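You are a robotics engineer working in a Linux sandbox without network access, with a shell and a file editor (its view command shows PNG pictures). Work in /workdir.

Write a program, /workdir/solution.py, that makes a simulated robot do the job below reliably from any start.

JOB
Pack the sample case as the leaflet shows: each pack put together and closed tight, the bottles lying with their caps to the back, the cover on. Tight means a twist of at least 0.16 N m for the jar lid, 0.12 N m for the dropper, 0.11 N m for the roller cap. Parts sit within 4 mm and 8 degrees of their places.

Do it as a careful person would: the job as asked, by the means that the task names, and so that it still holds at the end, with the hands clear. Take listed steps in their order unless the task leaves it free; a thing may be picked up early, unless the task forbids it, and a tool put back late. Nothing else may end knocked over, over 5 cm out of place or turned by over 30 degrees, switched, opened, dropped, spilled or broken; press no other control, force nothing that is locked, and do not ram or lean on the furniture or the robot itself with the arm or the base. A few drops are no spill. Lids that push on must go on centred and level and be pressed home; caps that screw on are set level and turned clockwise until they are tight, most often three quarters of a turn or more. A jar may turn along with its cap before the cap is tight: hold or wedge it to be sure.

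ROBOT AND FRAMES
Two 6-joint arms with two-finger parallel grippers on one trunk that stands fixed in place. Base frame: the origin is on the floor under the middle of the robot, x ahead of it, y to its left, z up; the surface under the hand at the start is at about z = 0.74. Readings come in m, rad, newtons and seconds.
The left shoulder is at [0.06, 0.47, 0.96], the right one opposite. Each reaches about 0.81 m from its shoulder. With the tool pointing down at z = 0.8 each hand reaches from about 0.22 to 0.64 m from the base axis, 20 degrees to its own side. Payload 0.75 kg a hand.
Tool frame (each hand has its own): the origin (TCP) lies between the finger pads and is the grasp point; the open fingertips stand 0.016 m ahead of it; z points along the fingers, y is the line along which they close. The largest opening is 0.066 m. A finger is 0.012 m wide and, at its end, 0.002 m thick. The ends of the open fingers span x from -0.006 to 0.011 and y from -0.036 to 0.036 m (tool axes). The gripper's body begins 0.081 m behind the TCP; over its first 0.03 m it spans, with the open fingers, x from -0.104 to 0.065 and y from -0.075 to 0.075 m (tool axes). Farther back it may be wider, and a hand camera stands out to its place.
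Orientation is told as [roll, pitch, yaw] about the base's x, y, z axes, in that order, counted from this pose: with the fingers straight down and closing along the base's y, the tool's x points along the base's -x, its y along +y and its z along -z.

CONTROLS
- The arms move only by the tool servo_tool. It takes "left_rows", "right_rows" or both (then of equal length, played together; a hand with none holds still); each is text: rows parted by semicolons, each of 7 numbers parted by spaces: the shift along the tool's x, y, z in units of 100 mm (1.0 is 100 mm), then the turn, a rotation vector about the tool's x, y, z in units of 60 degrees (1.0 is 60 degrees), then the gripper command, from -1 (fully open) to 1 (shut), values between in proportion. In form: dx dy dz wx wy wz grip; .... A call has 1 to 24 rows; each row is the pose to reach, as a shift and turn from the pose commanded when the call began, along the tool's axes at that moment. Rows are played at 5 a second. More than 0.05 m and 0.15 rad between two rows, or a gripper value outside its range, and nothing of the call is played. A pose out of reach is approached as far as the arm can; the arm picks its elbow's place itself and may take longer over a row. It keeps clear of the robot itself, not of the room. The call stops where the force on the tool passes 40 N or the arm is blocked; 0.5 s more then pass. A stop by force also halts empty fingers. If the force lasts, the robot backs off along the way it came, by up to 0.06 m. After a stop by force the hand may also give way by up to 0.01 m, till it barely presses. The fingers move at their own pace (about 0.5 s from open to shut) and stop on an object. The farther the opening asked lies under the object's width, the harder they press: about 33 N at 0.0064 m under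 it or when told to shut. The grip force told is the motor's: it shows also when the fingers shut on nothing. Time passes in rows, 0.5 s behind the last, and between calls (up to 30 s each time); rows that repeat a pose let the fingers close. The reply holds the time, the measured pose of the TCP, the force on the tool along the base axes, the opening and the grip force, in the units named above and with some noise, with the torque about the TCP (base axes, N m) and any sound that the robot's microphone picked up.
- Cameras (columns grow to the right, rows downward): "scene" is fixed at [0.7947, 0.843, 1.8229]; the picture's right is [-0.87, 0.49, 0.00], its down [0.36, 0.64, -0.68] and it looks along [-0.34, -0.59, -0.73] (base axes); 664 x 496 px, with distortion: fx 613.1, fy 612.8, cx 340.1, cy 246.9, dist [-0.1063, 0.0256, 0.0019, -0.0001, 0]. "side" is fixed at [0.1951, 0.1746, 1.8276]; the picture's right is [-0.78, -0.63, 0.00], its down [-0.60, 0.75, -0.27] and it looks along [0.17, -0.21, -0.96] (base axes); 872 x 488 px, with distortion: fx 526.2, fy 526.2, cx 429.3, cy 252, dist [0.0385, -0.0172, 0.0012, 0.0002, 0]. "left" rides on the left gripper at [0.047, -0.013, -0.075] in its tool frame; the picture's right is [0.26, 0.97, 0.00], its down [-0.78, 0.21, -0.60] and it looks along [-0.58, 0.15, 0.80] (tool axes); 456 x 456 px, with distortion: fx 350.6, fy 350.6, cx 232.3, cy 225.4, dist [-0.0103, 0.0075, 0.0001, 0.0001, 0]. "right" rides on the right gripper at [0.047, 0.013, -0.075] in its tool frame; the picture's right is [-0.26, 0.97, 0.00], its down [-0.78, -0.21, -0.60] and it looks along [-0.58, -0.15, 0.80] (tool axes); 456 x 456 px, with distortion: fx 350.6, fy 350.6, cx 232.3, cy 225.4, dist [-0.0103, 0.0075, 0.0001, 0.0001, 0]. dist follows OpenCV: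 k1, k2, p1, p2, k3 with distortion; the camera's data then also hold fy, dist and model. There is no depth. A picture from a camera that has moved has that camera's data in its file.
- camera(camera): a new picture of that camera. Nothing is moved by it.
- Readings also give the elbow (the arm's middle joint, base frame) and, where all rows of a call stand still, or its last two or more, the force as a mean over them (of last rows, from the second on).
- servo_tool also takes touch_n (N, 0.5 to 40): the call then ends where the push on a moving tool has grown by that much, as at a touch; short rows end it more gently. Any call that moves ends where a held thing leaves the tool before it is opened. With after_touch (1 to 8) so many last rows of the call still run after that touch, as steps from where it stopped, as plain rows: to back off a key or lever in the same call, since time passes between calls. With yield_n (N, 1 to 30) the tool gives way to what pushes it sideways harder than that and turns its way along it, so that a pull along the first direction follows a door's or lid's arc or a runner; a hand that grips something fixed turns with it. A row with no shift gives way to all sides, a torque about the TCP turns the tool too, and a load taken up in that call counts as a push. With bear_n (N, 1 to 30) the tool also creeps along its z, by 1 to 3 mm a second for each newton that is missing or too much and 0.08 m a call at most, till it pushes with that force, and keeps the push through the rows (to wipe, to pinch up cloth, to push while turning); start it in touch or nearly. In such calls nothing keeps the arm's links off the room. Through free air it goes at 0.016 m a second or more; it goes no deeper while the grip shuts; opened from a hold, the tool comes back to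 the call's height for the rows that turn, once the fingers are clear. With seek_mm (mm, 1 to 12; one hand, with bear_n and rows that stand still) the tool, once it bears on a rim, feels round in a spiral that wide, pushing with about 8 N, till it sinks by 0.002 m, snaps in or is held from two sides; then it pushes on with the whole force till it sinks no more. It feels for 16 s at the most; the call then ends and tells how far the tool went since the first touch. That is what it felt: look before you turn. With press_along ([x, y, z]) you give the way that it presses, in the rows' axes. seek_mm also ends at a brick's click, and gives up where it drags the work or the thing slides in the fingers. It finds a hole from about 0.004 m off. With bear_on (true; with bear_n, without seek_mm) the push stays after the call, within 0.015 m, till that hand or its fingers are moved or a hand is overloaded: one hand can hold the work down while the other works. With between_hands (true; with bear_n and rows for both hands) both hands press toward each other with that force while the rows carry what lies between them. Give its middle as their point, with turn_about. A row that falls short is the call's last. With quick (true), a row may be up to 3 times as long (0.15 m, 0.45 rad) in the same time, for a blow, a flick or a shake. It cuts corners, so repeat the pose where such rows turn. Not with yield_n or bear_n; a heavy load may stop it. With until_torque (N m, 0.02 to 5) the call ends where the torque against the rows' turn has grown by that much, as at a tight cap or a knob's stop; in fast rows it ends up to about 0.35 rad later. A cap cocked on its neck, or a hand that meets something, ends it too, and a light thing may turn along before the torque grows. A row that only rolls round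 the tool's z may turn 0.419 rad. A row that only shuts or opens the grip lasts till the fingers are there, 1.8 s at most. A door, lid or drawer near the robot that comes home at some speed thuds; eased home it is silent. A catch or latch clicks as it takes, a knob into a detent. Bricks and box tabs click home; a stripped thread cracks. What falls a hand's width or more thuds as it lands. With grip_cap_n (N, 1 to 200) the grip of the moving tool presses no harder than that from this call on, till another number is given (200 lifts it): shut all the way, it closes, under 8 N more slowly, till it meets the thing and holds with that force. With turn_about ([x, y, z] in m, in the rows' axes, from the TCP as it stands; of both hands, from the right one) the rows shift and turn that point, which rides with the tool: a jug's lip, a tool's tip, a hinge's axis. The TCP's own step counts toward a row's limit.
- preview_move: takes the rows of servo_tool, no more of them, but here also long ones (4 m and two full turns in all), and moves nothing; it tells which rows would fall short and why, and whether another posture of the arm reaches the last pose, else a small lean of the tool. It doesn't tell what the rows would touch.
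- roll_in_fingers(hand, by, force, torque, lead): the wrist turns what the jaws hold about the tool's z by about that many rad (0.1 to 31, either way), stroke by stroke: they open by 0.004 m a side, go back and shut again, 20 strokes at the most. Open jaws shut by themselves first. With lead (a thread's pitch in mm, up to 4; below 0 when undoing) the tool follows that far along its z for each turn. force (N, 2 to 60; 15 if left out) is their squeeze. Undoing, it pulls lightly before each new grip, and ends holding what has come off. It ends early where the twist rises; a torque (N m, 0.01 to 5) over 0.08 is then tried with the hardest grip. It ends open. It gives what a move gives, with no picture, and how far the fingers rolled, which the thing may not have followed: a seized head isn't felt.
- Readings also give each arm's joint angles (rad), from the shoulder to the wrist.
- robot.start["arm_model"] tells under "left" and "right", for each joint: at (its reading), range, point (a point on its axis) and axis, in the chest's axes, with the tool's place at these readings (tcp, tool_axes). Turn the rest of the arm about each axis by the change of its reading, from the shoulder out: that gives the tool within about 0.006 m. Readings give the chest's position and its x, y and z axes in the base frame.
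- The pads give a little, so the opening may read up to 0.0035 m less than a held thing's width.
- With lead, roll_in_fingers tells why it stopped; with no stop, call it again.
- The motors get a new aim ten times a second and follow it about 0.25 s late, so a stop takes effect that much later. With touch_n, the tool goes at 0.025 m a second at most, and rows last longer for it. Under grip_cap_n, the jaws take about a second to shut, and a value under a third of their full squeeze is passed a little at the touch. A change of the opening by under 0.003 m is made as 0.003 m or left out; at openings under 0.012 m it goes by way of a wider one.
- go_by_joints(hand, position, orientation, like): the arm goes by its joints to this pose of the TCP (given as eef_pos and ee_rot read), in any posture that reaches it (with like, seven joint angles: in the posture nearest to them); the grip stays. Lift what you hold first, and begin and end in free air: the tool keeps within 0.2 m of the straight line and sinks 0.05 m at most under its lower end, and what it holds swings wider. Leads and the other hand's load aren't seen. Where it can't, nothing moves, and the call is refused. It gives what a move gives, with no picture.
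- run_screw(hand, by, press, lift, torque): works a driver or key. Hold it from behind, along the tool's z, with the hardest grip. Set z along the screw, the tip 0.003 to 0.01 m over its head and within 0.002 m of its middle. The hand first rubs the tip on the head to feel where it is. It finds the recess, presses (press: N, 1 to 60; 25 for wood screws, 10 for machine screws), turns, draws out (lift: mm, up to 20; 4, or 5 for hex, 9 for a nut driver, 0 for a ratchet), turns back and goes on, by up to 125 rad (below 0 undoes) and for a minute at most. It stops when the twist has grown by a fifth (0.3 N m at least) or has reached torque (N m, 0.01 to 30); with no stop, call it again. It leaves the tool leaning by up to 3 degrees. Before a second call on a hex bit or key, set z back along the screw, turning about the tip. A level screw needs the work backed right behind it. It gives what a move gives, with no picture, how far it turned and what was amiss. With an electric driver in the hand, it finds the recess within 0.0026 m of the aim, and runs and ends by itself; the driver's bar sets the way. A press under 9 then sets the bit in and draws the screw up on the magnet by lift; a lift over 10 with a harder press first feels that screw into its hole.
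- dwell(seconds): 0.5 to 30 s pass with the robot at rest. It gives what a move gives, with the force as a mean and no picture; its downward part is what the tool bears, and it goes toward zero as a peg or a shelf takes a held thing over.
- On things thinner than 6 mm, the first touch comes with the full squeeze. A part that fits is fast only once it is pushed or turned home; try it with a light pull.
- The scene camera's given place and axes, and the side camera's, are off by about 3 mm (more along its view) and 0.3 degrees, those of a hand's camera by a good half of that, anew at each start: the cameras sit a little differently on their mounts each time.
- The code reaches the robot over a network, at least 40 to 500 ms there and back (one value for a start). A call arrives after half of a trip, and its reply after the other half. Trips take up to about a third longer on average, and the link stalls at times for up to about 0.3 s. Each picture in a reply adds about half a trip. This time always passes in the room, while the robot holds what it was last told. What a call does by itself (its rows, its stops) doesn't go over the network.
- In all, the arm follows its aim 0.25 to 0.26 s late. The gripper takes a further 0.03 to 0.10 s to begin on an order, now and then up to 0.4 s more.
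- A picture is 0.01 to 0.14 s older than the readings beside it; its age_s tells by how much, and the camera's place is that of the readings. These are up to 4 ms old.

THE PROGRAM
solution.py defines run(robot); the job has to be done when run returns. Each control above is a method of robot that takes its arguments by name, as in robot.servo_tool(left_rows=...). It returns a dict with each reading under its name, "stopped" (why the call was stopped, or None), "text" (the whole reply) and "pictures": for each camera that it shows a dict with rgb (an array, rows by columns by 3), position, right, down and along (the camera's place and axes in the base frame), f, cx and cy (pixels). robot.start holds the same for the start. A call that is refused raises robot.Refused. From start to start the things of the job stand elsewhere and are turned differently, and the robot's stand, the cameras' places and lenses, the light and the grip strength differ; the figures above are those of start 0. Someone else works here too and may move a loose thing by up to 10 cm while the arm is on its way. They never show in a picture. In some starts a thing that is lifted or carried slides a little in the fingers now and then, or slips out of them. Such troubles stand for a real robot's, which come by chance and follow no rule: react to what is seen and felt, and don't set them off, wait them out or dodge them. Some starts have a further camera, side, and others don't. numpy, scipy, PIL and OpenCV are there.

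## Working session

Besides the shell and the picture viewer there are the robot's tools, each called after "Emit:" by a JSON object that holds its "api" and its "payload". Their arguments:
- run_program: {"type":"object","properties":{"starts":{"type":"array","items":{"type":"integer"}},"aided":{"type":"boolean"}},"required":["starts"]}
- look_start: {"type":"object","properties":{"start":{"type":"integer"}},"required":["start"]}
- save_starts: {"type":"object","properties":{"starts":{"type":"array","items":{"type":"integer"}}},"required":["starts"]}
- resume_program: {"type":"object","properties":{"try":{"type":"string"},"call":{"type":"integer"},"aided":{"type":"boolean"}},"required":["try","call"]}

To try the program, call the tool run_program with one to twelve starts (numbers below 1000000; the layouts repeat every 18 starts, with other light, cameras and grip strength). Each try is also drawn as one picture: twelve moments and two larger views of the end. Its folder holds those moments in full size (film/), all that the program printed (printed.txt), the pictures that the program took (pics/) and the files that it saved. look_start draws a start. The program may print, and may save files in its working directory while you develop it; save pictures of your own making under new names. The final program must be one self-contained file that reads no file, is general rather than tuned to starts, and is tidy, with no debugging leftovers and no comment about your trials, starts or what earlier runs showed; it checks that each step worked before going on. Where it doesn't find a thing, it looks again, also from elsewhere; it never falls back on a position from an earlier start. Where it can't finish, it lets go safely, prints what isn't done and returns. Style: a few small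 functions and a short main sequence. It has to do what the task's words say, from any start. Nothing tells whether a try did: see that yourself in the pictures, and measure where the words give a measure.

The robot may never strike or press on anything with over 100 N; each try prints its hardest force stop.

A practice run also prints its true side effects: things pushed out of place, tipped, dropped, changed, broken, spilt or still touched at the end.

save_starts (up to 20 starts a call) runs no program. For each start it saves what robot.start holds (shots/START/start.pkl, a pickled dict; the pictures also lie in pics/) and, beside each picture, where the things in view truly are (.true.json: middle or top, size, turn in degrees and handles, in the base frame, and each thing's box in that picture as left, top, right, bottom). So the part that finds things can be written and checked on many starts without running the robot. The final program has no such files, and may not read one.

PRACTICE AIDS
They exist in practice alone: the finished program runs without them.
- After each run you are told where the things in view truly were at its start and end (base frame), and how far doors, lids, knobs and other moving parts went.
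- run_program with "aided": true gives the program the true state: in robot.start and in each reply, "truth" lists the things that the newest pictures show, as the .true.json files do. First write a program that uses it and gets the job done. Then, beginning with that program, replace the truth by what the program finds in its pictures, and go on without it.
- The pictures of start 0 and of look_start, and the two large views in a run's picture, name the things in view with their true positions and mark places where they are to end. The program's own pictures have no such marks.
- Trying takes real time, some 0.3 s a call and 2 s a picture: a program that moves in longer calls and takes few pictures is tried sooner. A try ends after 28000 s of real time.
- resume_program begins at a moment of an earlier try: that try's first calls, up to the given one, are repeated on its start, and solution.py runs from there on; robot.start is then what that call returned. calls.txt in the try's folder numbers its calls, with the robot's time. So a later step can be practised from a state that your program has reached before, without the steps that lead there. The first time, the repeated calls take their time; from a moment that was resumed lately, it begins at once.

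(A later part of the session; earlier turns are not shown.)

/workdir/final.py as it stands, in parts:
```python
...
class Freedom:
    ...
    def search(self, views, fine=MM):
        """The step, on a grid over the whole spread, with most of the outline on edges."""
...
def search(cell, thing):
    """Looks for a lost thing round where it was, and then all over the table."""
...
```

```bash
cd /workdir; cp loader.py solution.py; cat loader.py; cat exp.py; df -h /workdir | tail -1; du -sh runs
```

```text
import sys; sys.path.insert(0,'/workdir')
import harness
def run(robot):
    g=dict(harness.sol.__dict__,H=harness); [exec(compile(open(f'/workdir/{f}.py').read(),f'/workdir/{f}.py','exec'),g) for f in ('expbase','exp')]
    try: g['go'](harness.begin(robot))
    except Exception:
        import traceback; harness.crash()
def go(robot):
    run(robot); note('END left:',[(a.__name__,n) for a,n in steps_left(H.STATE['cell'])])
/dev/vda        252G  8.4G   73G  11% /
6.9G	runs
```

Emit:
{"api": "run_program", "payload": {"starts": [200,201,202,203,204,205,206,207,208,209,210], "aided": true}}

```text
start 200: the program ran to its end; ended at 1444 s after 708 calls; force stops 1, the hardest at 40 N; side effects: none; picture: runs/056_start200/film.png
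truly, at the start (base frame, m): cream jar middle [0.343, 0.441, 0.766], turned 61.0 degrees; inner cup middle [0.306, 0.34, 0.764], turned 89.0 degrees; jar liner middle [0.314, 0.247, 0.754], turned -156.0 degrees; dropper bottle middle [0.31, 0.111, 0.788], turned -94.0 degrees; roller bottle middle [0.547, -0.301, 0.781], turned 158.0 degrees; perfume bottle middle [0.313, -0.29, 0.791], turned 10.0 degrees; powder compact middle [0.354, -0.376, 0.759], turned -154.0 degrees; case cover middle [0.507, 0.31, 0.787], turned -90.0 degrees; jar lid middle [0.345, 0.034, 0.758], turned 88.0 degrees; dropper middle [0.537, -0.18, 0.809], turned -90.0 degrees; roller insert middle [0.563, -0.35, 0.757], turned 24.0 degrees; roller cap middle [0.56, -0.262, 0.76], turned 128.0 degrees; perfume cap middle [0.442, -0.31, 0.763], turned 61.0 degrees; dropper hanger middle [0.537, -0.18, 0.782], turned -90.0 degrees; kitting board middle [0.452, 0.02, 0.745], turned -90.0 degrees; sample case middle [0.497, 0.02, 0.763], turned -90.0 degrees
truly, at the end (base frame, m): cream jar middle [0.542, 0.099, 0.778], turned 163.0 degrees; inner cup middle [0.543, 0.099, 0.781], turned 173.0 degrees; jar liner middle [0.543, 0.1, 0.793], turned -86.0 degrees; dropper bottle middle [0.31, 0.111, 0.788], turned -94.0 degrees; roller bottle middle [0.547, -0.301, 0.781], turned 158.0 degrees; perfume bottle middle [0.313, -0.29, 0.791], turned 10.0 degrees; powder compact middle [0.354, -0.376, 0.759], turned -154.0 degrees; case cover middle [0.507, 0.31, 0.787], turned -90.0 degrees; jar lid middle [0.626, 0.092, 0.755], turned -113.0 degrees; dropper middle [0.537, -0.18, 0.809], turned -90.0 degrees; roller insert middle [0.563, -0.35, 0.757], turned 24.0 degrees; roller cap middle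 [0.56, -0.262, 0.76], turned 128.0 degrees; perfume cap middle [0.442, -0.31, 0.763], turned 61.0 degrees; dropper hanger middle [0.537, -0.18, 0.782], turned -90.0 degrees
Setback: the lid does not seem to be in its seat.
Setback: the left arm was stopped: stopped in row 20 (left hand): the force on the tool passed its limit at 40 N (the readings are from after the stop); the commanded pose is now the measured one.
Setback: the jar is not where it was.
Setback: missed the lid.
Setback: the jar is not where it was.
Setback: missed the lid.
Setback: missed the lid.
Setback: the left arm cannot reach there.
Setback: the jar is not where it was.
Setback: missed the lid.
Setback: missed the lid.
Stopped: missed the lid. Not done: put_in (jar), screw_tight (lid), put_in (dropper), screw_tight (dropper), put_in (dropper bottle), put_in (insert), press_home (insert), put_in (roller cap), screw_tight (roller cap), put_in (roller bottle), put_in (perfume cap), press_home (perfume cap), put_in (perfume bottle), put_in (compact), put_in (cover)

start 201: the program ran to its end; ended at 2340 s after 1334 calls; force stops 0; side effects: none; picture: runs/056_start201/film.png
truly, at the start (base frame, m): cream jar middle [0.373, 0.456, 0.766], turned 72.0 degrees; inner cup middle [0.316, 0.32, 0.764], turned -117.0 degrees; jar liner middle [0.362, 0.242, 0.754], turned -90.0 degrees; dropper bottle middle [0.396, -0.22, 0.788], turned -113.0 degrees; roller bottle middle [0.549, -0.358, 0.781], turned 69.0 degrees; perfume bottle middle [0.329, -0.065, 0.791], turned 6.0 degrees; powder compact middle [0.379, -0.341, 0.759], turned 10.0 degrees; case cover middle [0.56, 0.394, 0.787], turned 74.0 degrees; jar lid middle [0.342, 0.109, 0.758], turned -85.0 degrees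; dropper middle [0.537, -0.18, 0.809], turned -90.0 degrees; roller insert middle [0.358, 0.013, 0.757], turned -37.0 degrees; roller cap middle [0.335, -0.21, 0.76], turned -115.0 degrees; perfume cap middle [0.452, -0.385, 0.763], turned -23.0 degrees; kitting board middle [0.452, 0.02, 0.745], turned -90.0 degrees; sample case middle [0.497, 0.02, 0.763], turned -90.0 degrees; dropper hanger middle [0.537, -0.18, 0.782], turned -90.0 degrees
truly, at the end (base frame, m): cream jar middle [0.531, 0.099, 0.778], turned 174.0 degrees; inner cup middle [0.531, 0.099, 0.781], turned 50.0 degrees; jar liner middle [0.531, 0.099, 0.793], turned 137.0 degrees; dropper bottle middle [0.482, 0.034, 0.778], turned -90.0 degrees; roller bottle middle [0.487, -0.014, 0.777], turned -91.0 degrees; perfume bottle middle [0.495, -0.068, 0.776], turned -90.0 degrees; powder compact middle [0.458, 0.1, 0.776], turned -180.0 degrees; case cover middle [0.496, 0.016, 0.793], turned 90.0 degrees; jar lid middle [0.531, 0.099, 0.793], turned -36.0 degrees; dropper middle [0.501, 0.034, 0.778], turned -90.0 degrees; roller insert middle [0.521, -0.014, 0.777], turned -76.0 degrees; roller cap middle [0.522, -0.014, 0.777], turned 180.0 degrees; perfume cap middle [0.527, -0.068, 0.776], turned 90.0 degrees; dropper hanger middle [0.537, -0.18, 0.782], turned -90.0 degrees
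Setback: found no free way.
Setback: found no free way.
Setback: the roller bottle slipped out of the right hand.

start 202: the program ran to its end; ended at 2613 s after 1315 calls; force stops 0; side effects: none; picture: runs/056_start202/film.png
truly, at the start (base frame, m): cream jar middle [0.388, 0.393, 0.766], turned 148.0 degrees; inner cup middle [0.362, 0.12, 0.764], turned 73.0 degrees; jar liner middle [0.441, 0.465, 0.752], turned 93.0 degrees; dropper bottle middle [0.35, -0.093, 0.788], turned -27.0 degrees; roller bottle middle [0.509, -0.187, 0.781], turned 54.0 degrees; perfume bottle middle [0.369, -0.264, 0.791], turned 145.0 degrees; powder compact middle [0.49, -0.327, 0.759], turned 110.0 degrees; case cover middle [0.557, 0.31, 0.787], turned -90.0 degrees; jar lid middle [0.409, 0.009, 0.758], turned 23.0 degrees; dropper middle [0.587, -0.18, 0.809], turned -90.0 degrees; roller insert middle [0.548, -0.39, 0.757], turned -165.0 degrees; roller cap middle [0.362, -0.348, 0.76], turned 45.0 degrees; perfume cap middle [0.45, -0.225, 0.763], turned -45.0 degrees; kitting board middle [0.502, 0.02, 0.745], turned -90.0 degrees; dropper hanger middle [0.587, -0.18, 0.782], turned -90.0 degrees; sample case middle [0.547, 0.02, 0.763], turned -90.0 degrees
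truly, at the end (base frame, m): cream jar middle [0.577, 0.102, 0.778], turned 74.0 degrees; inner cup middle [0.578, 0.102, 0.781], turned -143.0 degrees; jar liner middle [0.578, 0.102, 0.793], turned 40.0 degrees; dropper bottle middle [0.529, 0.035, 0.779], turned 90.0 degrees; roller bottle middle [0.536, -0.013, 0.777], turned 91.0 degrees; perfume bottle middle [0.542, -0.065, 0.776], turned 91.0 degrees; powder compact middle [0.505, 0.101, 0.776], turned -90.0 degrees; case cover middle [0.544, 0.017, 0.793], turned -89.0 degrees; jar lid middle [0.577, 0.102, 0.793], turned -14.0 degrees; dropper middle [0.549, 0.035, 0.779], turned 90.0 degrees; roller insert middle [0.569, -0.012, 0.777], turned 91.0 degrees; roller cap middle [0.57, -0.012, 0.777], turned -89.0 degrees; perfume cap middle [0.574, -0.065, 0.776], turned -89.0 degrees
Setback: the hanger is not where it was.

start 203: the program ran to its end; ended at 2373 s after 1371 calls; force stops 0; side effects: none; picture: runs/056_start203/film.png
truly, at the start (base frame, m): cream jar middle [0.368, 0.344, 0.766], turned -170.0 degrees; inner cup middle [0.428, 0.255, 0.764], turned -171.0 degrees; jar liner middle [0.367, 0.133, 0.754], turned 52.0 degrees; dropper bottle middle [0.386, -0.468, 0.788], turned -90.0 degrees; roller bottle middle [0.644, -0.332, 0.781], turned -39.0 degrees; perfume bottle middle [0.577, -0.344, 0.791], turned 136.0 degrees; powder compact middle [0.367, -0.3, 0.759], turned 37.0 degrees; case cover middle [0.557, 0.26, 0.787], turned -90.0 degrees; jar lid middle [0.413, 0.042, 0.758], turned 53.0 degrees; dropper middle [0.587, -0.23, 0.809], turned -90.0 degrees; roller insert middle [0.412, -0.147, 0.757], turned -70.0 degrees; roller cap middle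 [0.593, -0.427, 0.76], turned 80.0 degrees; perfume cap middle [0.378, -0.22, 0.763], turned -114.0 degrees; kitting board middle [0.502, -0.03, 0.745], turned -90.0 degrees; sample case middle [0.547, -0.03, 0.763], turned -90.0 degrees; dropper hanger middle [0.587, -0.23, 0.782], turned -90.0 degrees
truly, at the end (base frame, m): cream jar middle [0.578, 0.052, 0.778], turned 113.0 degrees; inner cup middle [0.578, 0.052, 0.781], turned -155.0 degrees; jar liner middle [0.578, 0.051, 0.793], turned 139.0 degrees; dropper bottle middle [0.53, -0.016, 0.779], turned 91.0 degrees; roller bottle middle [0.537, -0.062, 0.777], turned 91.0 degrees; perfume bottle middle [0.545, -0.116, 0.776], turned 91.0 degrees; powder compact middle [0.507, 0.05, 0.776], turned 2.0 degrees; case cover middle [0.545, -0.032, 0.793], turned -89.0 degrees; jar lid middle [0.578, 0.052, 0.793], turned 68.0 degrees; dropper middle [0.55, -0.016, 0.779], turned 91.0 degrees; roller cap middle [0.571, -0.062, 0.777], turned -89.0 degrees; perfume cap middle [0.578, -0.115, 0.776], turned -89.0 degrees
Setback: the cover slipped out of the left hand.

start 204: the program ran to its end; ended at 2293 s after 1278 calls; force stops 0; side effects: none; picture: runs/056_start204/film.png
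truly, at the start (base frame, m): cream jar middle [0.379, 0.449, 0.766], turned 50.0 degrees; inner cup middle [0.409, 0.349, 0.764], turned 12.0 degrees; jar liner middle [0.366, 0.238, 0.754], turned -62.0 degrees; dropper bottle middle [0.474, -0.387, 0.788], turned 159.0 degrees; roller bottle middle [0.579, -0.236, 0.781], turned -135.0 degrees; perfume bottle middle [0.516, -0.331, 0.791], turned -42.0 degrees; powder compact middle [0.386, 0.115, 0.759], turned 153.0 degrees; case cover middle [0.557, 0.31, 0.787], turned -90.0 degrees; jar lid middle [0.417, 0.021, 0.758], turned 177.0 degrees; dropper middle [0.587, -0.18, 0.809], turned -90.0 degrees; roller insert middle [0.354, -0.275, 0.757], turned -130.0 degrees; roller cap middle [0.391, -0.12, 0.76], turned -24.0 degrees; perfume cap middle [0.549, -0.408, 0.763], turned 95.0 degrees; kitting board middle [0.502, 0.02, 0.745], turned -90.0 degrees; sample case middle [0.547, 0.02, 0.763], turned -90.0 degrees; dropper hanger middle [0.587, -0.18, 0.782], turned -90.0 degrees
truly, at the end (base frame, m): cream jar middle [0.577, 0.105, 0.778], turned 126.0 degrees; inner cup middle [0.577, 0.105, 0.781], turned 13.0 degrees; jar liner middle [0.577, 0.105, 0.793], turned -133.0 degrees; dropper bottle middle [0.529, 0.038, 0.779], turned 91.0 degrees; roller bottle middle [0.536, -0.01, 0.777], turned 91.0 degrees; perfume bottle middle [0.543, -0.063, 0.776], turned -90.0 degrees; powder compact middle [0.505, 0.104, 0.776], turned -89.0 degrees; case cover middle [0.544, 0.019, 0.793], turned -89.0 degrees; jar lid middle [0.577, 0.105, 0.793], turned 165.0 degrees; dropper middle [0.548, 0.039, 0.779], turned -89.0 degrees; roller insert middle [0.569, -0.01, 0.777], turned 91.0 degrees; roller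 cap middle [0.57, -0.01, 0.777], turned 90.0 degrees; perfume cap middle [0.576, -0.063, 0.776], turned 90.0 degrees

start 205: the program ran to its end; ended at 2403 s after 1340 calls; force stops 0; side effects: none; picture: runs/056_start205/film.png
truly, at the start (base frame, m): cream jar middle [0.363, 0.4, 0.766], turned 170.0 degrees; inner cup middle [0.37, 0.288, 0.764], turned -104.0 degrees; jar liner middle [0.319, 0.042, 0.754], turned -170.0 degrees; dropper bottle middle [0.343, -0.531, 0.756], turned -177.0 degrees; roller bottle middle [0.519, -0.382, 0.781], turned -131.0 degrees; perfume bottle middle [0.5, -0.451, 0.791], turned 108.0 degrees; powder compact middle [0.396, -0.352, 0.759], turned 47.0 degrees; case cover middle [0.507, 0.26, 0.787], turned -90.0 degrees; jar lid middle [0.363, -0.108, 0.758], turned -10.0 degrees; dropper middle [0.537, -0.23, 0.809], turned -90.0 degrees; roller insert middle [0.429, -0.199, 0.757], turned -128.0 degrees; roller cap middle [0.406, -0.428, 0.76], turned 96.0 degrees; perfume cap middle [0.462, -0.349, 0.763], turned -74.0 degrees; kitting board middle [0.452, -0.03, 0.745], turned -90.0 degrees; sample case middle [0.497, -0.03, 0.763], turned -90.0 degrees; dropper hanger middle [0.537, -0.23, 0.782], turned -90.0 degrees
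truly, at the end (base frame, m): cream jar middle [0.526, 0.049, 0.778], turned 117.0 degrees; inner cup middle [0.526, 0.049, 0.781], turned -138.0 degrees; jar liner middle [0.527, 0.048, 0.793], turned 116.0 degrees; dropper bottle middle [0.477, -0.017, 0.779], turned 90.0 degrees; roller bottle middle [0.483, -0.064, 0.777], turned -89.0 degrees; perfume bottle middle [0.491, -0.118, 0.776], turned 90.0 degrees; powder compact middle [0.453, 0.048, 0.776], turned 0.0 degrees; case cover middle [0.492, -0.035, 0.793], turned -90.0 degrees; jar lid middle [0.526, 0.049, 0.793], turned 3.0 degrees; dropper middle [0.496, -0.017, 0.779], turned -90.0 degrees; roller insert middle [0.517, -0.064, 0.777], turned -90.0 degrees; roller cap middle [0.518, -0.064, 0.777], turned 90.0 degrees; perfume cap middle [0.523, -0.118, 0.776], turned 90.0 degrees; dropper hanger middle [0.537, -0.23, 0.782], turned -90.0 degrees

start 206: the program ran to its end; ended at 2460 s after 1431 calls; force stops 0; side effects: none; picture: runs/056_start206/film.png
truly, at the start (base frame, m): cream jar middle [0.348, 0.396, 0.766], turned 55.0 degrees; inner cup middle [0.344, 0.299, 0.764], turned 87.0 degrees; jar liner middle [0.362, 0.192, 0.754], turned -90.0 degrees; dropper bottle middle [0.377, -0.347, 0.788], turned -91.0 degrees; roller bottle middle [0.421, -0.355, 0.781], turned -147.0 degrees; perfume bottle middle [0.56, -0.368, 0.791], turned -138.0 degrees; powder compact middle [0.361, -0.034, 0.759], turned -109.0 degrees; case cover middle [0.486, 0.295, 0.787], turned -87.0 degrees; jar lid middle [0.328, -0.117, 0.758], turned -40.0 degrees; dropper middle [0.537, -0.23, 0.809], turned -90.0 degrees; roller insert middle [0.379, -0.458, 0.757], turned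 92.0 degrees; roller cap middle [0.549, -0.428, 0.76], turned 54.0 degrees; perfume cap middle [0.331, -0.384, 0.763], turned 105.0 degrees; dropper hanger middle [0.537, -0.23, 0.782], turned -90.0 degrees; kitting board middle [0.452, -0.03, 0.745], turned -90.0 degrees; sample case middle [0.497, -0.03, 0.763], turned -90.0 degrees
truly, at the end (base frame, m): cream jar middle [0.527, 0.049, 0.778], turned -16.0 degrees; inner cup middle [0.528, 0.049, 0.781], turned 15.0 degrees; jar liner middle [0.528, 0.048, 0.793], turned -137.0 degrees; dropper bottle middle [0.479, -0.016, 0.778], turned 90.0 degrees; roller bottle middle [0.486, -0.063, 0.777], turned -90.0 degrees; perfume bottle middle [0.492, -0.118, 0.776], turned -90.0 degrees; powder compact middle [0.456, 0.048, 0.776], turned -180.0 degrees; case cover middle [0.494, -0.034, 0.793], turned -90.0 degrees; jar lid middle [0.527, 0.049, 0.793], turned -67.0 degrees; dropper middle [0.498, -0.016, 0.778], turned 90.0 degrees; roller insert middle [0.52, -0.063, 0.777], turned -89.0 degrees; roller cap middle [0.52, -0.063, 0.777], turned 90.0 degrees; perfume cap middle [0.525, -0.118, 0.776], turned -90.0 degrees; dropper hanger middle [0.537, -0.23, 0.782], turned -90.0 degrees
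Setback: the lid did not go into its seat.
Setback: the insert is not where it was.

start 207: the program ran to its end; ended at 2724 s after 1274 calls; force stops 0; side effects: none; picture: runs/056_start207/film.png
truly, at the start (base frame, m): cream jar middle [0.297, 0.413, 0.766], turned -32.0 degrees; inner cup middle [0.513, 0.192, 0.764], turned 48.0 degrees; jar liner middle [0.289, 0.138, 0.754], turned -60.0 degrees; dropper bottle middle [0.392, -0.149, 0.788], turned 37.0 degrees; roller bottle middle [0.264, -0.253, 0.781], turned 116.0 degrees; perfume bottle middle [0.311, -0.074, 0.791], turned 41.0 degrees; powder compact middle [0.287, -0.409, 0.759], turned -12.0 degrees; case cover middle [0.455, 0.382, 0.787], turned 88.0 degrees; jar lid middle [0.297, 0.037, 0.758], turned 128.0 degrees; dropper middle [0.487, -0.18, 0.809], turned -90.0 degrees; roller insert middle [0.515, -0.368, 0.757], turned 38.0 degrees; roller cap middle [0.344, -0.417, 0.76], turned 4.0 degrees; perfume cap middle [0.453, -0.401, 0.763], turned 29.0 degrees; sample case middle [0.447, 0.02, 0.763], turned -90.0 degrees; kitting board middle [0.402, 0.02, 0.745], turned -90.0 degrees; dropper hanger middle [0.487, -0.18, 0.782], turned -90.0 degrees
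truly, at the end (base frame, m): cream jar middle [0.477, 0.099, 0.778], turned -58.0 degrees; inner cup middle [0.478, 0.099, 0.781], turned -168.0 degrees; jar liner middle [0.478, 0.099, 0.793], turned 136.0 degrees; dropper bottle middle [0.428, 0.032, 0.779], turned 90.0 degrees; roller bottle middle [0.435, -0.014, 0.777], turned -90.0 degrees; perfume bottle middle [0.441, -0.067, 0.776], turned -90.0 degrees; powder compact middle [0.405, 0.1, 0.776], turned -90.0 degrees; case cover middle [0.444, 0.015, 0.793], turned -90.0 degrees; jar lid middle [0.477, 0.099, 0.793], turned 122.0 degrees; dropper middle [0.448, 0.032, 0.779], turned 90.0 degrees; roller insert middle [0.469, -0.014, 0.777], turned 90.0 degrees; roller cap middle [0.469, -0.014, 0.777], turned -90.0 degrees; perfume cap middle [0.474, -0.067, 0.776], turned -90.0 degrees; dropper hanger middle [0.487, -0.18, 0.782], turned -90.0 degrees

start 208: the program ran to its end; ended at 2187 s after 1285 calls; force stops 0; side effects: none; picture: runs/056_start208/film.png
truly, at the start (base frame, m): cream jar middle [0.383, 0.384, 0.766], turned 155.0 degrees; inner cup middle [0.412, 0.272, 0.764], turned -90.0 degrees; jar liner middle [0.398, 0.16, 0.754], turned -24.0 degrees; dropper bottle middle [0.455, -0.524, 0.756], turned -179.0 degrees; roller bottle middle [0.597, -0.293, 0.781], turned 3.0 degrees; perfume bottle middle [0.397, -0.14, 0.791], turned -150.0 degrees; powder compact middle [0.391, -0.059, 0.759], turned -41.0 degrees; case cover middle [0.557, 0.26, 0.787], turned -90.0 degrees; jar lid middle [0.385, 0.076, 0.758], turned -32.0 degrees; dropper middle [0.587, -0.23, 0.809], turned -90.0 degrees; roller insert middle [0.387, -0.456, 0.757], turned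 -79.0 degrees; roller cap middle [0.469, -0.348, 0.76], turned 123.0 degrees; perfume cap middle [0.553, -0.499, 0.751], turned -179.0 degrees; kitting board middle [0.502, -0.03, 0.745], turned -90.0 degrees; sample case middle [0.547, -0.03, 0.763], turned -90.0 degrees; dropper hanger middle [0.587, -0.23, 0.782], turned -90.0 degrees
truly, at the end (base frame, m): cream jar middle [0.576, 0.051, 0.778], turned 0.0 degrees; inner cup middle [0.576, 0.052, 0.781], turned -59.0 degrees; jar liner middle [0.576, 0.052, 0.793], turned -80.0 degrees; dropper bottle middle [0.529, -0.017, 0.779], turned -89.0 degrees; roller bottle middle [0.536, -0.064, 0.777], turned 91.0 degrees; perfume bottle middle [0.543, -0.116, 0.776], turned -89.0 degrees; powder compact middle [0.504, 0.049, 0.776], turned 1.0 degrees; case cover middle [0.543, -0.035, 0.793], turned -89.0 degrees; jar lid middle [0.576, 0.051, 0.793], turned 40.0 degrees; dropper middle [0.548, -0.016, 0.779], turned -89.0 degrees; roller cap middle [0.57, -0.063, 0.777], turned 92.0 degrees; perfume cap middle [0.576, -0.116, 0.776], turned -89.0 degrees

start 209: the program ran to its end; ended at 2211 s after 1259 calls; force stops 0; side effects: none; picture: runs/056_start209/film.png
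truly, at the start (base frame, m): cream jar middle [0.314, 0.474, 0.763], turned -32.0 degrees; inner cup middle [0.361, 0.351, 0.764], turned 141.0 degrees; jar liner middle [0.318, 0.165, 0.754], turned -23.0 degrees; dropper bottle middle [0.444, -0.259, 0.788], turned 146.0 degrees; roller bottle middle [0.357, -0.291, 0.781], turned -112.0 degrees; perfume bottle middle [0.389, -0.355, 0.791], turned 177.0 degrees; powder compact middle [0.436, -0.158, 0.759], turned 1.0 degrees; case cover middle [0.519, 0.37, 0.787], turned 93.0 degrees; jar lid middle [0.369, 0.034, 0.758], turned -148.0 degrees; dropper middle [0.537, -0.18, 0.809], turned -90.0 degrees; roller insert middle [0.417, -0.407, 0.757], turned 84.0 degrees; roller cap middle [0.345, -0.412, 0.76], turned -111.0 degrees; perfume cap middle [0.415, -0.315, 0.763], turned -90.0 degrees; kitting board middle [0.452, 0.02, 0.745], turned -90.0 degrees; sample case middle [0.497, 0.02, 0.763], turned -90.0 degrees; dropper hanger middle [0.537, -0.18, 0.782], turned -90.0 degrees
truly, at the end (base frame, m): cream jar middle [0.531, 0.1, 0.778], turned 171.0 degrees; inner cup middle [0.53, 0.101, 0.781], turned 78.0 degrees; jar liner middle [0.53, 0.101, 0.793], turned 114.0 degrees; dropper bottle middle [0.481, 0.035, 0.779], turned 90.0 degrees; roller bottle middle [0.488, -0.011, 0.777], turned -87.0 degrees; perfume bottle middle [0.494, -0.066, 0.776], turned 90.0 degrees; powder compact middle [0.458, 0.101, 0.776], turned 0.0 degrees; case cover middle [0.497, 0.018, 0.793], turned -90.0 degrees; jar lid middle [0.531, 0.1, 0.793], turned -148.0 degrees; dropper middle [0.501, 0.035, 0.779], turned -90.0 degrees; roller cap middle [0.522, -0.011, 0.777], turned 90.0 degrees; perfume cap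 middle [0.527, -0.066, 0.776], turned -90.0 degrees; dropper hanger middle [0.537, -0.18, 0.782], turned -90.0 degrees

start 210: the program ran to its end; ended at 2578 s after 1437 calls; force stops 0; side effects: none; picture: runs/056_start210/film.png
truly, at the start (base frame, m): cream jar middle [0.429, 0.476, 0.762], turned 85.0 degrees; inner cup middle [0.364, 0.044, 0.764], turned -121.0 degrees; jar liner middle [0.393, 0.314, 0.754], turned -85.0 degrees; dropper bottle middle [0.425, -0.072, 0.788], turned 29.0 degrees; roller bottle middle [0.577, -0.357, 0.781], turned -160.0 degrees; perfume bottle middle [0.725, -0.277, 0.752], turned 91.0 degrees; powder compact middle [0.361, -0.175, 0.759], turned -170.0 degrees; case cover middle [0.557, 0.31, 0.787], turned -90.0 degrees; jar lid middle [0.376, 0.154, 0.758], turned -76.0 degrees; dropper middle [0.587, -0.18, 0.809], turned -90.0 degrees; roller insert middle [0.469, -0.285, 0.757], turned 134.0 degrees; roller cap middle [0.506, -0.138, 0.76], turned 83.0 degrees; perfume cap middle [0.376, -0.296, 0.763], turned -144.0 degrees; dropper hanger middle [0.587, -0.18, 0.782], turned -90.0 degrees; kitting board middle [0.502, 0.02, 0.745], turned -90.0 degrees; sample case middle [0.547, 0.02, 0.763], turned -90.0 degrees
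truly, at the end (base frame, m): cream jar middle [0.577, 0.102, 0.778], turned -149.0 degrees; inner cup middle [0.578, 0.102, 0.781], turned 49.0 degrees; jar liner middle [0.578, 0.102, 0.793], turned -153.0 degrees; dropper bottle middle [0.53, 0.037, 0.779], turned -89.0 degrees; roller bottle middle [0.537, -0.01, 0.777], turned 90.0 degrees; perfume bottle middle [0.543, -0.066, 0.776], turned -90.0 degrees; powder compact middle [0.506, 0.102, 0.776], turned 91.0 degrees; case cover middle [0.545, 0.017, 0.793], turned -89.0 degrees; jar lid middle [0.577, 0.102, 0.793], turned 158.0 degrees; dropper middle [0.549, 0.037, 0.779], turned 91.0 degrees; roller insert middle [0.57, -0.01, 0.777], turned 90.0 degrees; roller cap middle [0.571, -0.01, 0.777], turned -89.0 degrees; perfume cap middle [0.576, -0.065, 0.776], turned 90.0 degrees
Setback: the jar is not where it was.
Setback: found no free way.
```

```bash
cd /workdir; grep -n "==\|TROUBLE" runs/056_start200/log.txt | cut -c1-150 | head -50
```

```text
6:[110 195s cpu20] == surveyed
662:[233 602s cpu196] == put_in_jar
697:[286 694s cpu201] == put_in_cup
718:[332 758s cpu204] == put_in_liner
738:[375 816s cpu207] == put_in_lid
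765:[425 895s cpu211] TROUBLE the lid does not seem to be in its seat
773:[433 907s cpu212] == screw_tight_lid
779:[443 930s cpu213] TROUBLE the left arm was stopped: stopped in row 20 (left hand): the force on the tool passed its limit at 40 N (the readings ar
780:[446 933s cpu214] == screw_tight_lid
783:[450 943s cpu215] TROUBLE the jar is not where it was
829:[471 977s cpu219] == screw_tight_lid
834:[478 990s cpu221] TROUBLE missed the lid
941:[515 1058s cpu241] == put_in_jar
945:[523 1080s cpu242] TROUBLE the jar is not where it was
974:[538 1107s cpu246] == screw_tight_lid
979:[545 1121s cpu248] TROUBLE missed the lid
1025:[570 1162s cpu253] == screw_tight_lid
1030:[578 1180s cpu255] TROUBLE missed the lid
1130:[623 1274s cpu276] == put_in_jar
1140:[638 1309s cpu277] TROUBLE the left arm cannot reach there
1141:[641 1312s cpu277] == put_in_jar
1145:[650 1335s cpu278] TROUBLE the jar is not where it was
1174:[664 1357s cpu281] == screw_tight_lid
1179:[673 1378s cpu283] TROUBLE missed the lid
1225:[695 1416s cpu288] == screw_tight_lid
1230:[703 1434s cpu290] TROUBLE missed the lid
```

```bash
cd /workdir; sed -n 738,835p runs/056_start200/log.txt | cut -c1-190 | grep -v "adjust ('lid'" | head -70
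```

```text
[375 816s cpu207] == put_in_lid
[380 830s cpu207]   adjust ('case', [0.1, -0.9, 0.0, 0.0, -0.0, -0.1], 0.57) [540, 27, 20, 35]
[380 830s cpu207]   adjust ('hanger', [-0.2, 0.2, 0.0, -0.0, 0.0, 0.1], 0.52) [186, 63]
[384 839s cpu207]   adjust ('dropper bottle', [0.9, -0.0, 0.0, 0.0, 0.0, -0.0], 0.6) [88]
[387 844s cpu207]   adjust ('cover', [-0.3, -0.7, -0.0, 0.0, 0.0, 0.1], 0.56) [289]
[387 844s cpu209] grasp lid left 1.87 [-1.15, 0.75, -0.28, 0.28, 1.1, 1.38]
[392 856s cpu210]     true? lid d=[2.0, -2.4, 0.5] tilt 0/0
[396 861s cpu210]   closed on lid 52.8 [0.0, -0.65, 1.07]
[399 864s cpu210]   held lid [4.65, 4.63, 2.46] 0.388 [0.2, -0.4, -0.7, 0.7, 1.5, 0.4]
[403 869s cpu210]   held lid [5.21, 5.17, 1.99] 0.321 [0.2, -0.2, 0.2, -0.2, -2.2, -0.0]
[403 869s cpu210]   adjust ('case', [-0.1, -0.3, -0.0, -0.0, -0.0, -0.0], 0.62) [238, 0, 0, 0]
[406 872s cpu210]   held lid [5.31, 2.66, 2.05] 0.33 [-0.2, 0.1, -0.1, -0.0, 0.1, 0.0]
[406 872s cpu210]     true? lid d=[1.5, -0.9, 0.5] tilt 0/1 jar d=[0.6, -1.1, -0.6] tilt 0/0
[413 880s cpu211]     lowered [4.2, 0.0, -3.2] [-0.11, 2.03, -5.97] tips 44.87 over 5.966
[418 884s cpu211]     own colour lid 96 96
[425 895s cpu211]   adjust ('case', [0.1, -0.4, -0.0, 0.0, -0.0, -0.1], 0.4) [263, 78, 32, 99, 554, 88, 25, 102]
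[425 895s cpu211] seated? lid 0.274
[425 895s cpu211]     own colour lid 192 192
[425 895s cpu211]     true?
[425 895s cpu211] TROUBLE the lid does not seem to be in its seat
[433 907s cpu212]   adjust ('case', [0.4, 0.2, -0.0, 0.0, -0.0, 0.1], 0.36) [421, 44, 21, 91, 393, 85, 33, 58]
[433 907s cpu212] seated? lid 1.102
[433 907s cpu212]     own colour lid 192 192
[433 907s cpu212] == screw_tight_lid
[433 907s cpu213] grasp lid left 1.447 [-0.63, 0.98, -0.91, -0.1, 1.43, -2.66]
[437 919s cpu213]   adjust ('jar', [5.9, -7.6, 0.0, -0.0, 0.0, 1.1], 0.15) [91, 51, 46, 89]
[437 919s cpu213]     true? jar d=[8.0, -8.8, 0.0] tilt 0/0
[441 925s cpu213]   closed on lid 52.2 [0.04, 1.06, 2.21]
[443 930s cpu213]   said servo_tool ['stopped in row 20 (left hand): the force on the tool passed its limit at 40 N (the readings are from after the stop); the commanded pose is now the meas
[443 930s cpu213] TROUBLE the left arm was stopped: stopped in row 20 (left hand): the force on the tool passed its limit at 40 N (the readings are from after the stop); the commanded pose i
[446 933s cpu214] == screw_tight_lid
[446 933s cpu215] grasp lid left 1.205 [-0.64, 1.05, -1.06, -0.1, 1.51, -2.95]
[450 943s cpu215]   adjust ('jar', [5.9, 2.7, -0.0, -0.0, 0.0, -0.1], 0.11) [89, 36, 33, 126]
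[450 943s cpu215] TROUBLE the jar is not where it was
[459 956s cpu215]   adjust ('case', [6.1, -2.2, -0.0, -0.0, 0.0, -2.2], 0.53) [230, 498]
[459 956s cpu215]   adjust ('case', [0.2, -0.0, -0.1, -0.0, 0.0, 0.0], 0.58) [230]
[459 956s cpu216]   adjust ('case', [-1.4, -0.3, 0.3, -0.0, 0.0, -0.0], 0.52) [497]
[459 956s cpu216]   adjust ('jar', [0.7, 1.1, -0.1, -0.3, 0.3, -0.0], 0.25) [0, 0, 0, 131, 53, 0, 0, 131]
[459 956s cpu216]   adjust ('jar', [-0.6, -2.9, -0.0, -0.3, -0.2, -0.7], 0.21) [48, 7, 0, 124, 9, 8, 0, 129]
[459 956s cpu216]   adjust ('jar', [4.6, -1.8, -0.0, 0.7, 1.7, 1.7], 0.13) [79, 28, 31, 124, 89, 25, 21, 123]
[459 956s cpu216]   adjust ('jar', [-2.9, -3.7, 0.1, 1.4, -0.3, -1.9], 0.22) [119, 44, 39, 137, 26, 5, 0, 118]
[459 956s cpu216]   adjust ('jar', [-4.6, -0.3, -0.0, -0.4, -0.1, 1.2], 0.16) [107, 39, 30, 135, 90, 23, 16, 129]
[459 956s cpu216]   adjust ('jar', [-0.3, -0.6, 0.0, 0.1, -0.6, -0.7], 0.2) [22, 0, 0, 122, 77, 15, 0, 130]
[459 956s cpu216]   adjust ('jar', [-0.2, 3.9, -0.1, -0.5, -0.7, -1.8], 0.17) [69, 17, 17, 125, 98, 39, 20, 124]
[459 956s cpu216]   adjust ('jar', [-1.8, -4.2, 0.0, 1.1, 0.2, -0.5], 0.28) [121, 48, 36, 138, 0, 0, 0, 104]
[459 956s cpu216]   adjust ('jar', [0.2, -3.6, -0.0, -0.0, -0.0, 0.0], 0.16) [92, 21, 0, 132, 0, 0, 0, 104]
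[459 956s cpu216] seated? jar 2.704 3.243
[465 965s cpu216]   adjust ('case', [-0.6, -0.9, 0.0, 0.0, 0.0, -0.0], 0.55) [338, 216]
[465 965s cpu216]   adjust ('case', [0.5, 0.9, -0.1, -0.0, 0.0, 0.0], 0.58) [230]
[465 965s cpu216]   adjust ('case', [0.5, 1.0, 0.2, -0.0, 0.0, 0.0], 0.53) [499]
[465 965s cpu216]   adjust ('case', [-0.0, 0.0, 0.2, 0.0, 0.0, 0.0], 0.55) [339]
[465 965s cpu217]   adjust ('case', [0.9, 0.6, -0.0, -0.0, 0.0, -0.0], 0.62) [217]
[465 965s cpu217]   adjust ('jar', [-1.8, 1.1, 0.0, -0.1, -0.4, 0.2], 0.2) [28, 0, 0, 130, 45, 0, 0, 132, 29, 0, 0, 136, 56, 0, 0, 138]
[465 965s cpu217]   adjust ('jar', [-0.4, 0.9, -0.0, 0.4, -0.5, 0.8], 0.17) [0, 0, 0, 123, 69, 10, 0, 136, 45, 5, 0, 142, 21, 0, 0, 137]
[465 965s cpu217]   adjust ('jar', [4.1, -2.3, -0.0, 0.7, 1.7, 1.4], 0.15) [83, 26, 30, 123, 85, 20, 19, 125, 92, 28, 23, 138, 47, 18, 17, 121]
[465 965s cpu217]   adjust ('jar', [1.0, -0.1, -0.3, -2.0, 0.8, 2.6], 0.16) [28, 11, 0, 141, 52, 3, 0, 138, 28, 0, 0, 137, 64, 15, 0, 131]
[465 965s cpu217]   adjust ('jar', [-4.0, 3.5, 0.2, -1.0, 0.2, 2.3], 0.13) [105, 33, 26, 128, 110, 41, 38, 136, 122, 45, 45, 141, 106, 41, 24, 119]
[465 965s cpu217]   adjust ('jar', [-0.3, -0.2, 0.0, 0.1, -1.0, -1.6], 0.17) [17, 0, 0, 118, 78, 16, 0, 133, 51, 14, 0, 141, 46, 1, 0, 137]
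[465 965s cpu217]   adjust ('jar', [-0.3, 4.0, -0.2, -0.9, -1.3, -3.1], 0.15) [71, 20, 20, 128, 99, 36, 21, 132, 107, 33, 30, 142, 82, 25, 20, 135]
[465 965s cpu217]   adjust ('jar', [-0.3, 0.4, -0.1, 1.0, -1.3, 1.7], 0.17) [45, 9, 0, 137, 21, 0, 0, 133, 0, 0, 0, 108, 76, 11, 0, 138]
[465 965s cpu217]   adjust ('jar', [-0.8, -5.4, 0.1, -2.4, -0.6, 1.7], 0.13) [115, 47, 37, 138, 0, 0, 0, 92, 24, 0, 0, 96, 113, 42, 32, 129]
[465 965s cpu217] seated? jar 2.9 1.957
[471 977s cpu218]   adjust ('case', [0.2, 0.7, 0.0, -0.0, 0.0, -0.0], 0.58) [275, 557]
[471 977s cpu218]   adjust ('case', [-0.2, -0.6, -0.1, -0.0, 0.0, 0.0], 0.58) [230]
[471 977s cpu218]   adjust ('case', [-0.1, -0.5, 0.2, -0.0, 0.0, 0.0], 0.54) [499]
[471 977s cpu218]   adjust ('case', [-0.2, -0.6, 0.1, 0.0, -0.0, 0.0], 0.56) [339]
[471 977s cpu218]   adjust ('case', [-0.1, -0.7, -0.0, -0.0, 0.0, 0.0], 0.62) [217]
[471 977s cpu218]   adjust ('case', [-0.1, -0.0, -0.1, 0.0, 0.0, -0.0], 0.56) [274]
[471 977s cpu218]   adjust ('case', [0.1, -0.3, 0.2, -0.1, 0.0, 0.0], 0.58) [559]
[471 977s cpu218]   adjust ('jar', [-0.7, 0.5, -0.1, -1.2, -0.2, 0.1], 0.21) [23, 0, 0, 132, 45, 0, 0, 135, 29, 0, 0, 134, 47, 0, 0, 134, 18, 0, 0, 117, 60, 0, 0, 129]
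```

```bash
cd /workdir; ls runs/056_start200/looks | awk -F. '$1>=395 && $1<=480' | tr '\n' ' '; cat lv.py; python3 lv.py 056_start200 "lid" 110 1.4 4 399 403 406 418 422 425 429 437; grep -n "^40[3-9]\|^41[0-9]" runs/056_start200/calls.txt | cut -c1-200
```

```text
0399.pkl 0403.pkl 0406.pkl 0418.pkl 0422.pkl 0425.pkl 0430.pkl 0433.pkl 0437.pkl 0450.pkl 0456.pkl 0459.pkl 0462.pkl 0465.pkl 0468.pkl 0471.pkl 0474.pkl """dev: python3 lv.py RUN thing[,thing] half k cols call call ... -> view/a.png: crops of looks (raw | overlay)"""
import harness as H,sys,glob,numpy as np,cv2
from sol import *
run,names,half,k,cols=sys.argv[1],sys.argv[2].split(','),int(sys.argv[3]),float(sys.argv[4]),int(sys.argv[5]); tiles=[]
for c in sys.argv[6:]:
    fs=sorted(glob.glob(f'runs/{run}/looks/*.pkl')); f=min(fs,key=lambda f:abs(int(f[-8:-4])-int(c)))
    cell,v=H.replay(f); th=[cell[n] for n in names if cell[n].known]; t=v.truth.get(names[0])
    if cell[names[0]].known: p=v.project(carry(cell[names[0]].seen(v),cell[names[0]].shape.middle))
    else: p=v.project(carry(inv(v.pose),np.array(t['centre'])))
    im=cv2.getRectSubPix((255*(v.rgb/255)**.8).astype(np.uint8),(2*half,2*half),tuple(map(float,p))); im=cv2.resize(im,None,fx=k,fy=k,interpolation=cv2.INTER_CUBIC)
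    for x in th:
        for q in v.project(carry(x.seen(v),v.outline(x.shape,x.seen(v),[x])[0])): cv2.circle(im,tuple(np.int32(np.round((q-p+half)*k-.5))),1,(255,0,0),-1)
    cv2.putText(im,f[-8:-4],(3,14),0,.5,(255,255,0),1); tiles.append(im)
while len(tiles)%cols: tiles.append(0*tiles[0])
cv2.imwrite('view/a.png',np.vstack([np.hstack(tiles[i:i+cols]) for i in range(0,len(tiles),cols)])[...,::-1])
403:403 869.5 s camera
404:404 871.0 s servo_tool
405:405 872.2 s dwell
406:406 872.5 s camera
407:407 873.7 s servo_tool
408:408 874.6 s servo_tool
409:409 875.5 s servo_tool
410:410 876.4 s servo_tool
411:411 877.6 s servo_tool
412:412 878.7 s servo_tool
413:413 879.8 s servo_tool
414:414 880.7 s servo_tool
415:415 882.0 s servo_tool
416:416 883.2 s servo_tool
417:417 884.4 s dwell
418:418 884.6 s camera
419:419 886.0 s servo_tool
```

View /workdir/view/a.png

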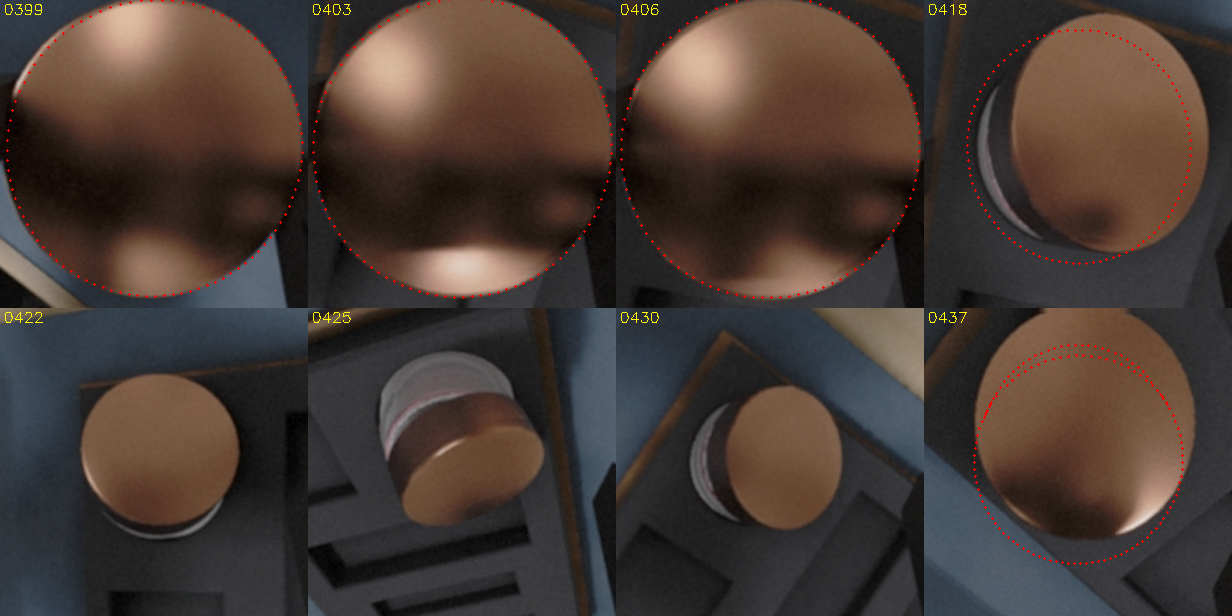

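```bash
cd /workdir; python3 - <<'EOF'
import glob,re
for f in sorted(glob.glob('runs/05*/log.txt')+glob.glob('runs/04[89]*/log.txt')):
    step=None;out=[]
    for l in open(f):
        m=re.search(r'== (\w+)',l)
        if m: step=m.group(1)
        if step=='put_in_lid':
            m=re.search(r'true\? lid d=\[(.*?)\] tilt (\S+).*jar d=\[(.*?)\]',l)
            if m:
                a,b=eval(m.group(1)),eval(m.group(3)); out.append('err(%.1f %.1f %.1f) t%s'%(*[x-y for x,y in zip(a,b)],m.group(2)))
            m=re.search(r'lowered \[.*?\] \[(.*?)\].*over (\S+)',l)
            if m: out.append('%.1f(%.1f %.1f)'%(float(m.group(2)),*eval(m.group(1))[:2]))
            if 'TROUBLE' in l: out.append('T')
            if 'seated? lid' in l: out.append('S'+l.split()[-1])
    print(f[5:17],' '.join(out)[:330])
EOF
```

```text
048_start9/l 
049_start9/l 
050_start9/l 
051_start30/ err(1.0 -0.1 1.4) t0/0 9.0(-2.3 0.5) 9.8(-2.4 2.6) 1.9(0.6 1.8)
051_start31/ err(-0.3 -1.1 1.0) t1/1 2.3(1.6 0.7)
051_start32/ err(-0.1 -0.2 0.9) t0/1 2.1(0.3 0.9)
051_start33/ err(0.4 0.2 1.3) t1/1 2.2(0.6 0.8)
051_start34/ err(-0.2 -0.5 1.9) t1/2 10.4(-0.9 3.4) 5.9(0.1 1.5)
051_start35/ err(0.8 0.6 1.3) t2/2 5.8(-0.6 0.7)
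052_start34/ 
055_start127 err(-0.5 -0.5 1.1) t1/1 1.9(1.5 -0.4)
055_start129 err(0.3 -1.1 1.9) t1/1 2.7(0.7 0.7)
055_start131 err(0.4 -0.1 1.3) t1/1 2.0(0.1 0.7)
055_start132 err(-0.3 -0.4 1.3) t0/1 2.3(0.1 -0.4)
055_start133 err(-0.3 -0.1 1.2) t0/0 8.7(-0.7 1.7) 6.8(-1.0 0.1) 8.0(-1.6 0.8) 2.3(0.8 -0.5)
055_start135 err(-0.5 1.0 0.5) t0/1 1.5(0.1 -0.7)
055_start136 err(0.8 0.7 1.6) t1/1 2.1(0.0 -0.7)
055_start137 err(1.3 0.0 1.2) t1/2 2.3(-0.2 0.2)
055_start138 err(-0.8 -0.1 1.3) t2/3 10.9(-0.9 1.6) 2.7(0.2 -0.7)
055_start139 err(0.4 -0.7 0.8) t1/1 9.6(-1.1 2.5) 7.7(-1.0 1.2) 5.7(-0.2 1.0)
055_start141 T T T err(1.7 -0.8 0.8) t0/1 6.6(-0.6 1.2) 2.2(-2.0 -0.5)
056_start200 err(0.9 0.2 1.1) t0/1 6.0(-0.1 2.0) S0.274 T S1.102
056_start201 err(0.8 -0.7 1.5) t0/1 2.6(-0.9 1.5)
056_start202 err(-0.6 0.5 1.8) t0/0 2.5(0.1 -0.4)
056_start203 err(-0.3 -0.1 1.3) t3/3 2.3(0.8 -0.5)
056_start204 err(0.2 -1.1 1.7) t1/0 2.2(-1.0 -0.3)
056_start205 err(0.2 -0.3 1.1) t1/0 9.5(-1.4 -0.3) 9.6(-1.6 1.3) 5.3(0.1 0.6)
056_start206 err(0.6 0.2 0.9) t0/1 10.3(-2.1 2.0) 10.5(-2.3 2.6) 9.1(-1.6 1.4) 7.7(-1.7 1.7) 6.3(-1.0 0.4) 9.7(-1.2 1.5) 9.4(-1.1 0.4) 6.5(-0.2 0.3) 8.6(-2.7 1.5) 10.0(-0.6 0.4) 7.2(-1.9 0.6) T err(1.4 -1.7 1.0) t1/0 1.8(-0.3 -0.4)
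056_start207 err(0.9 -1.0 0.9) t0/2 2.0(0.4 -0.2)
056_start208 err(0.3 -0.5 1.5) t0/1 6.5(-1.3 -0.4) 2.4(-0.4 -0.1)
056_start209 err(-0.1 -1.1 1.6) t0/2 2.4(0.9 0.5)
056_start210 err(1.1 -0.9 1.3) t1/0 2.1(-0.6 -0.2)
```

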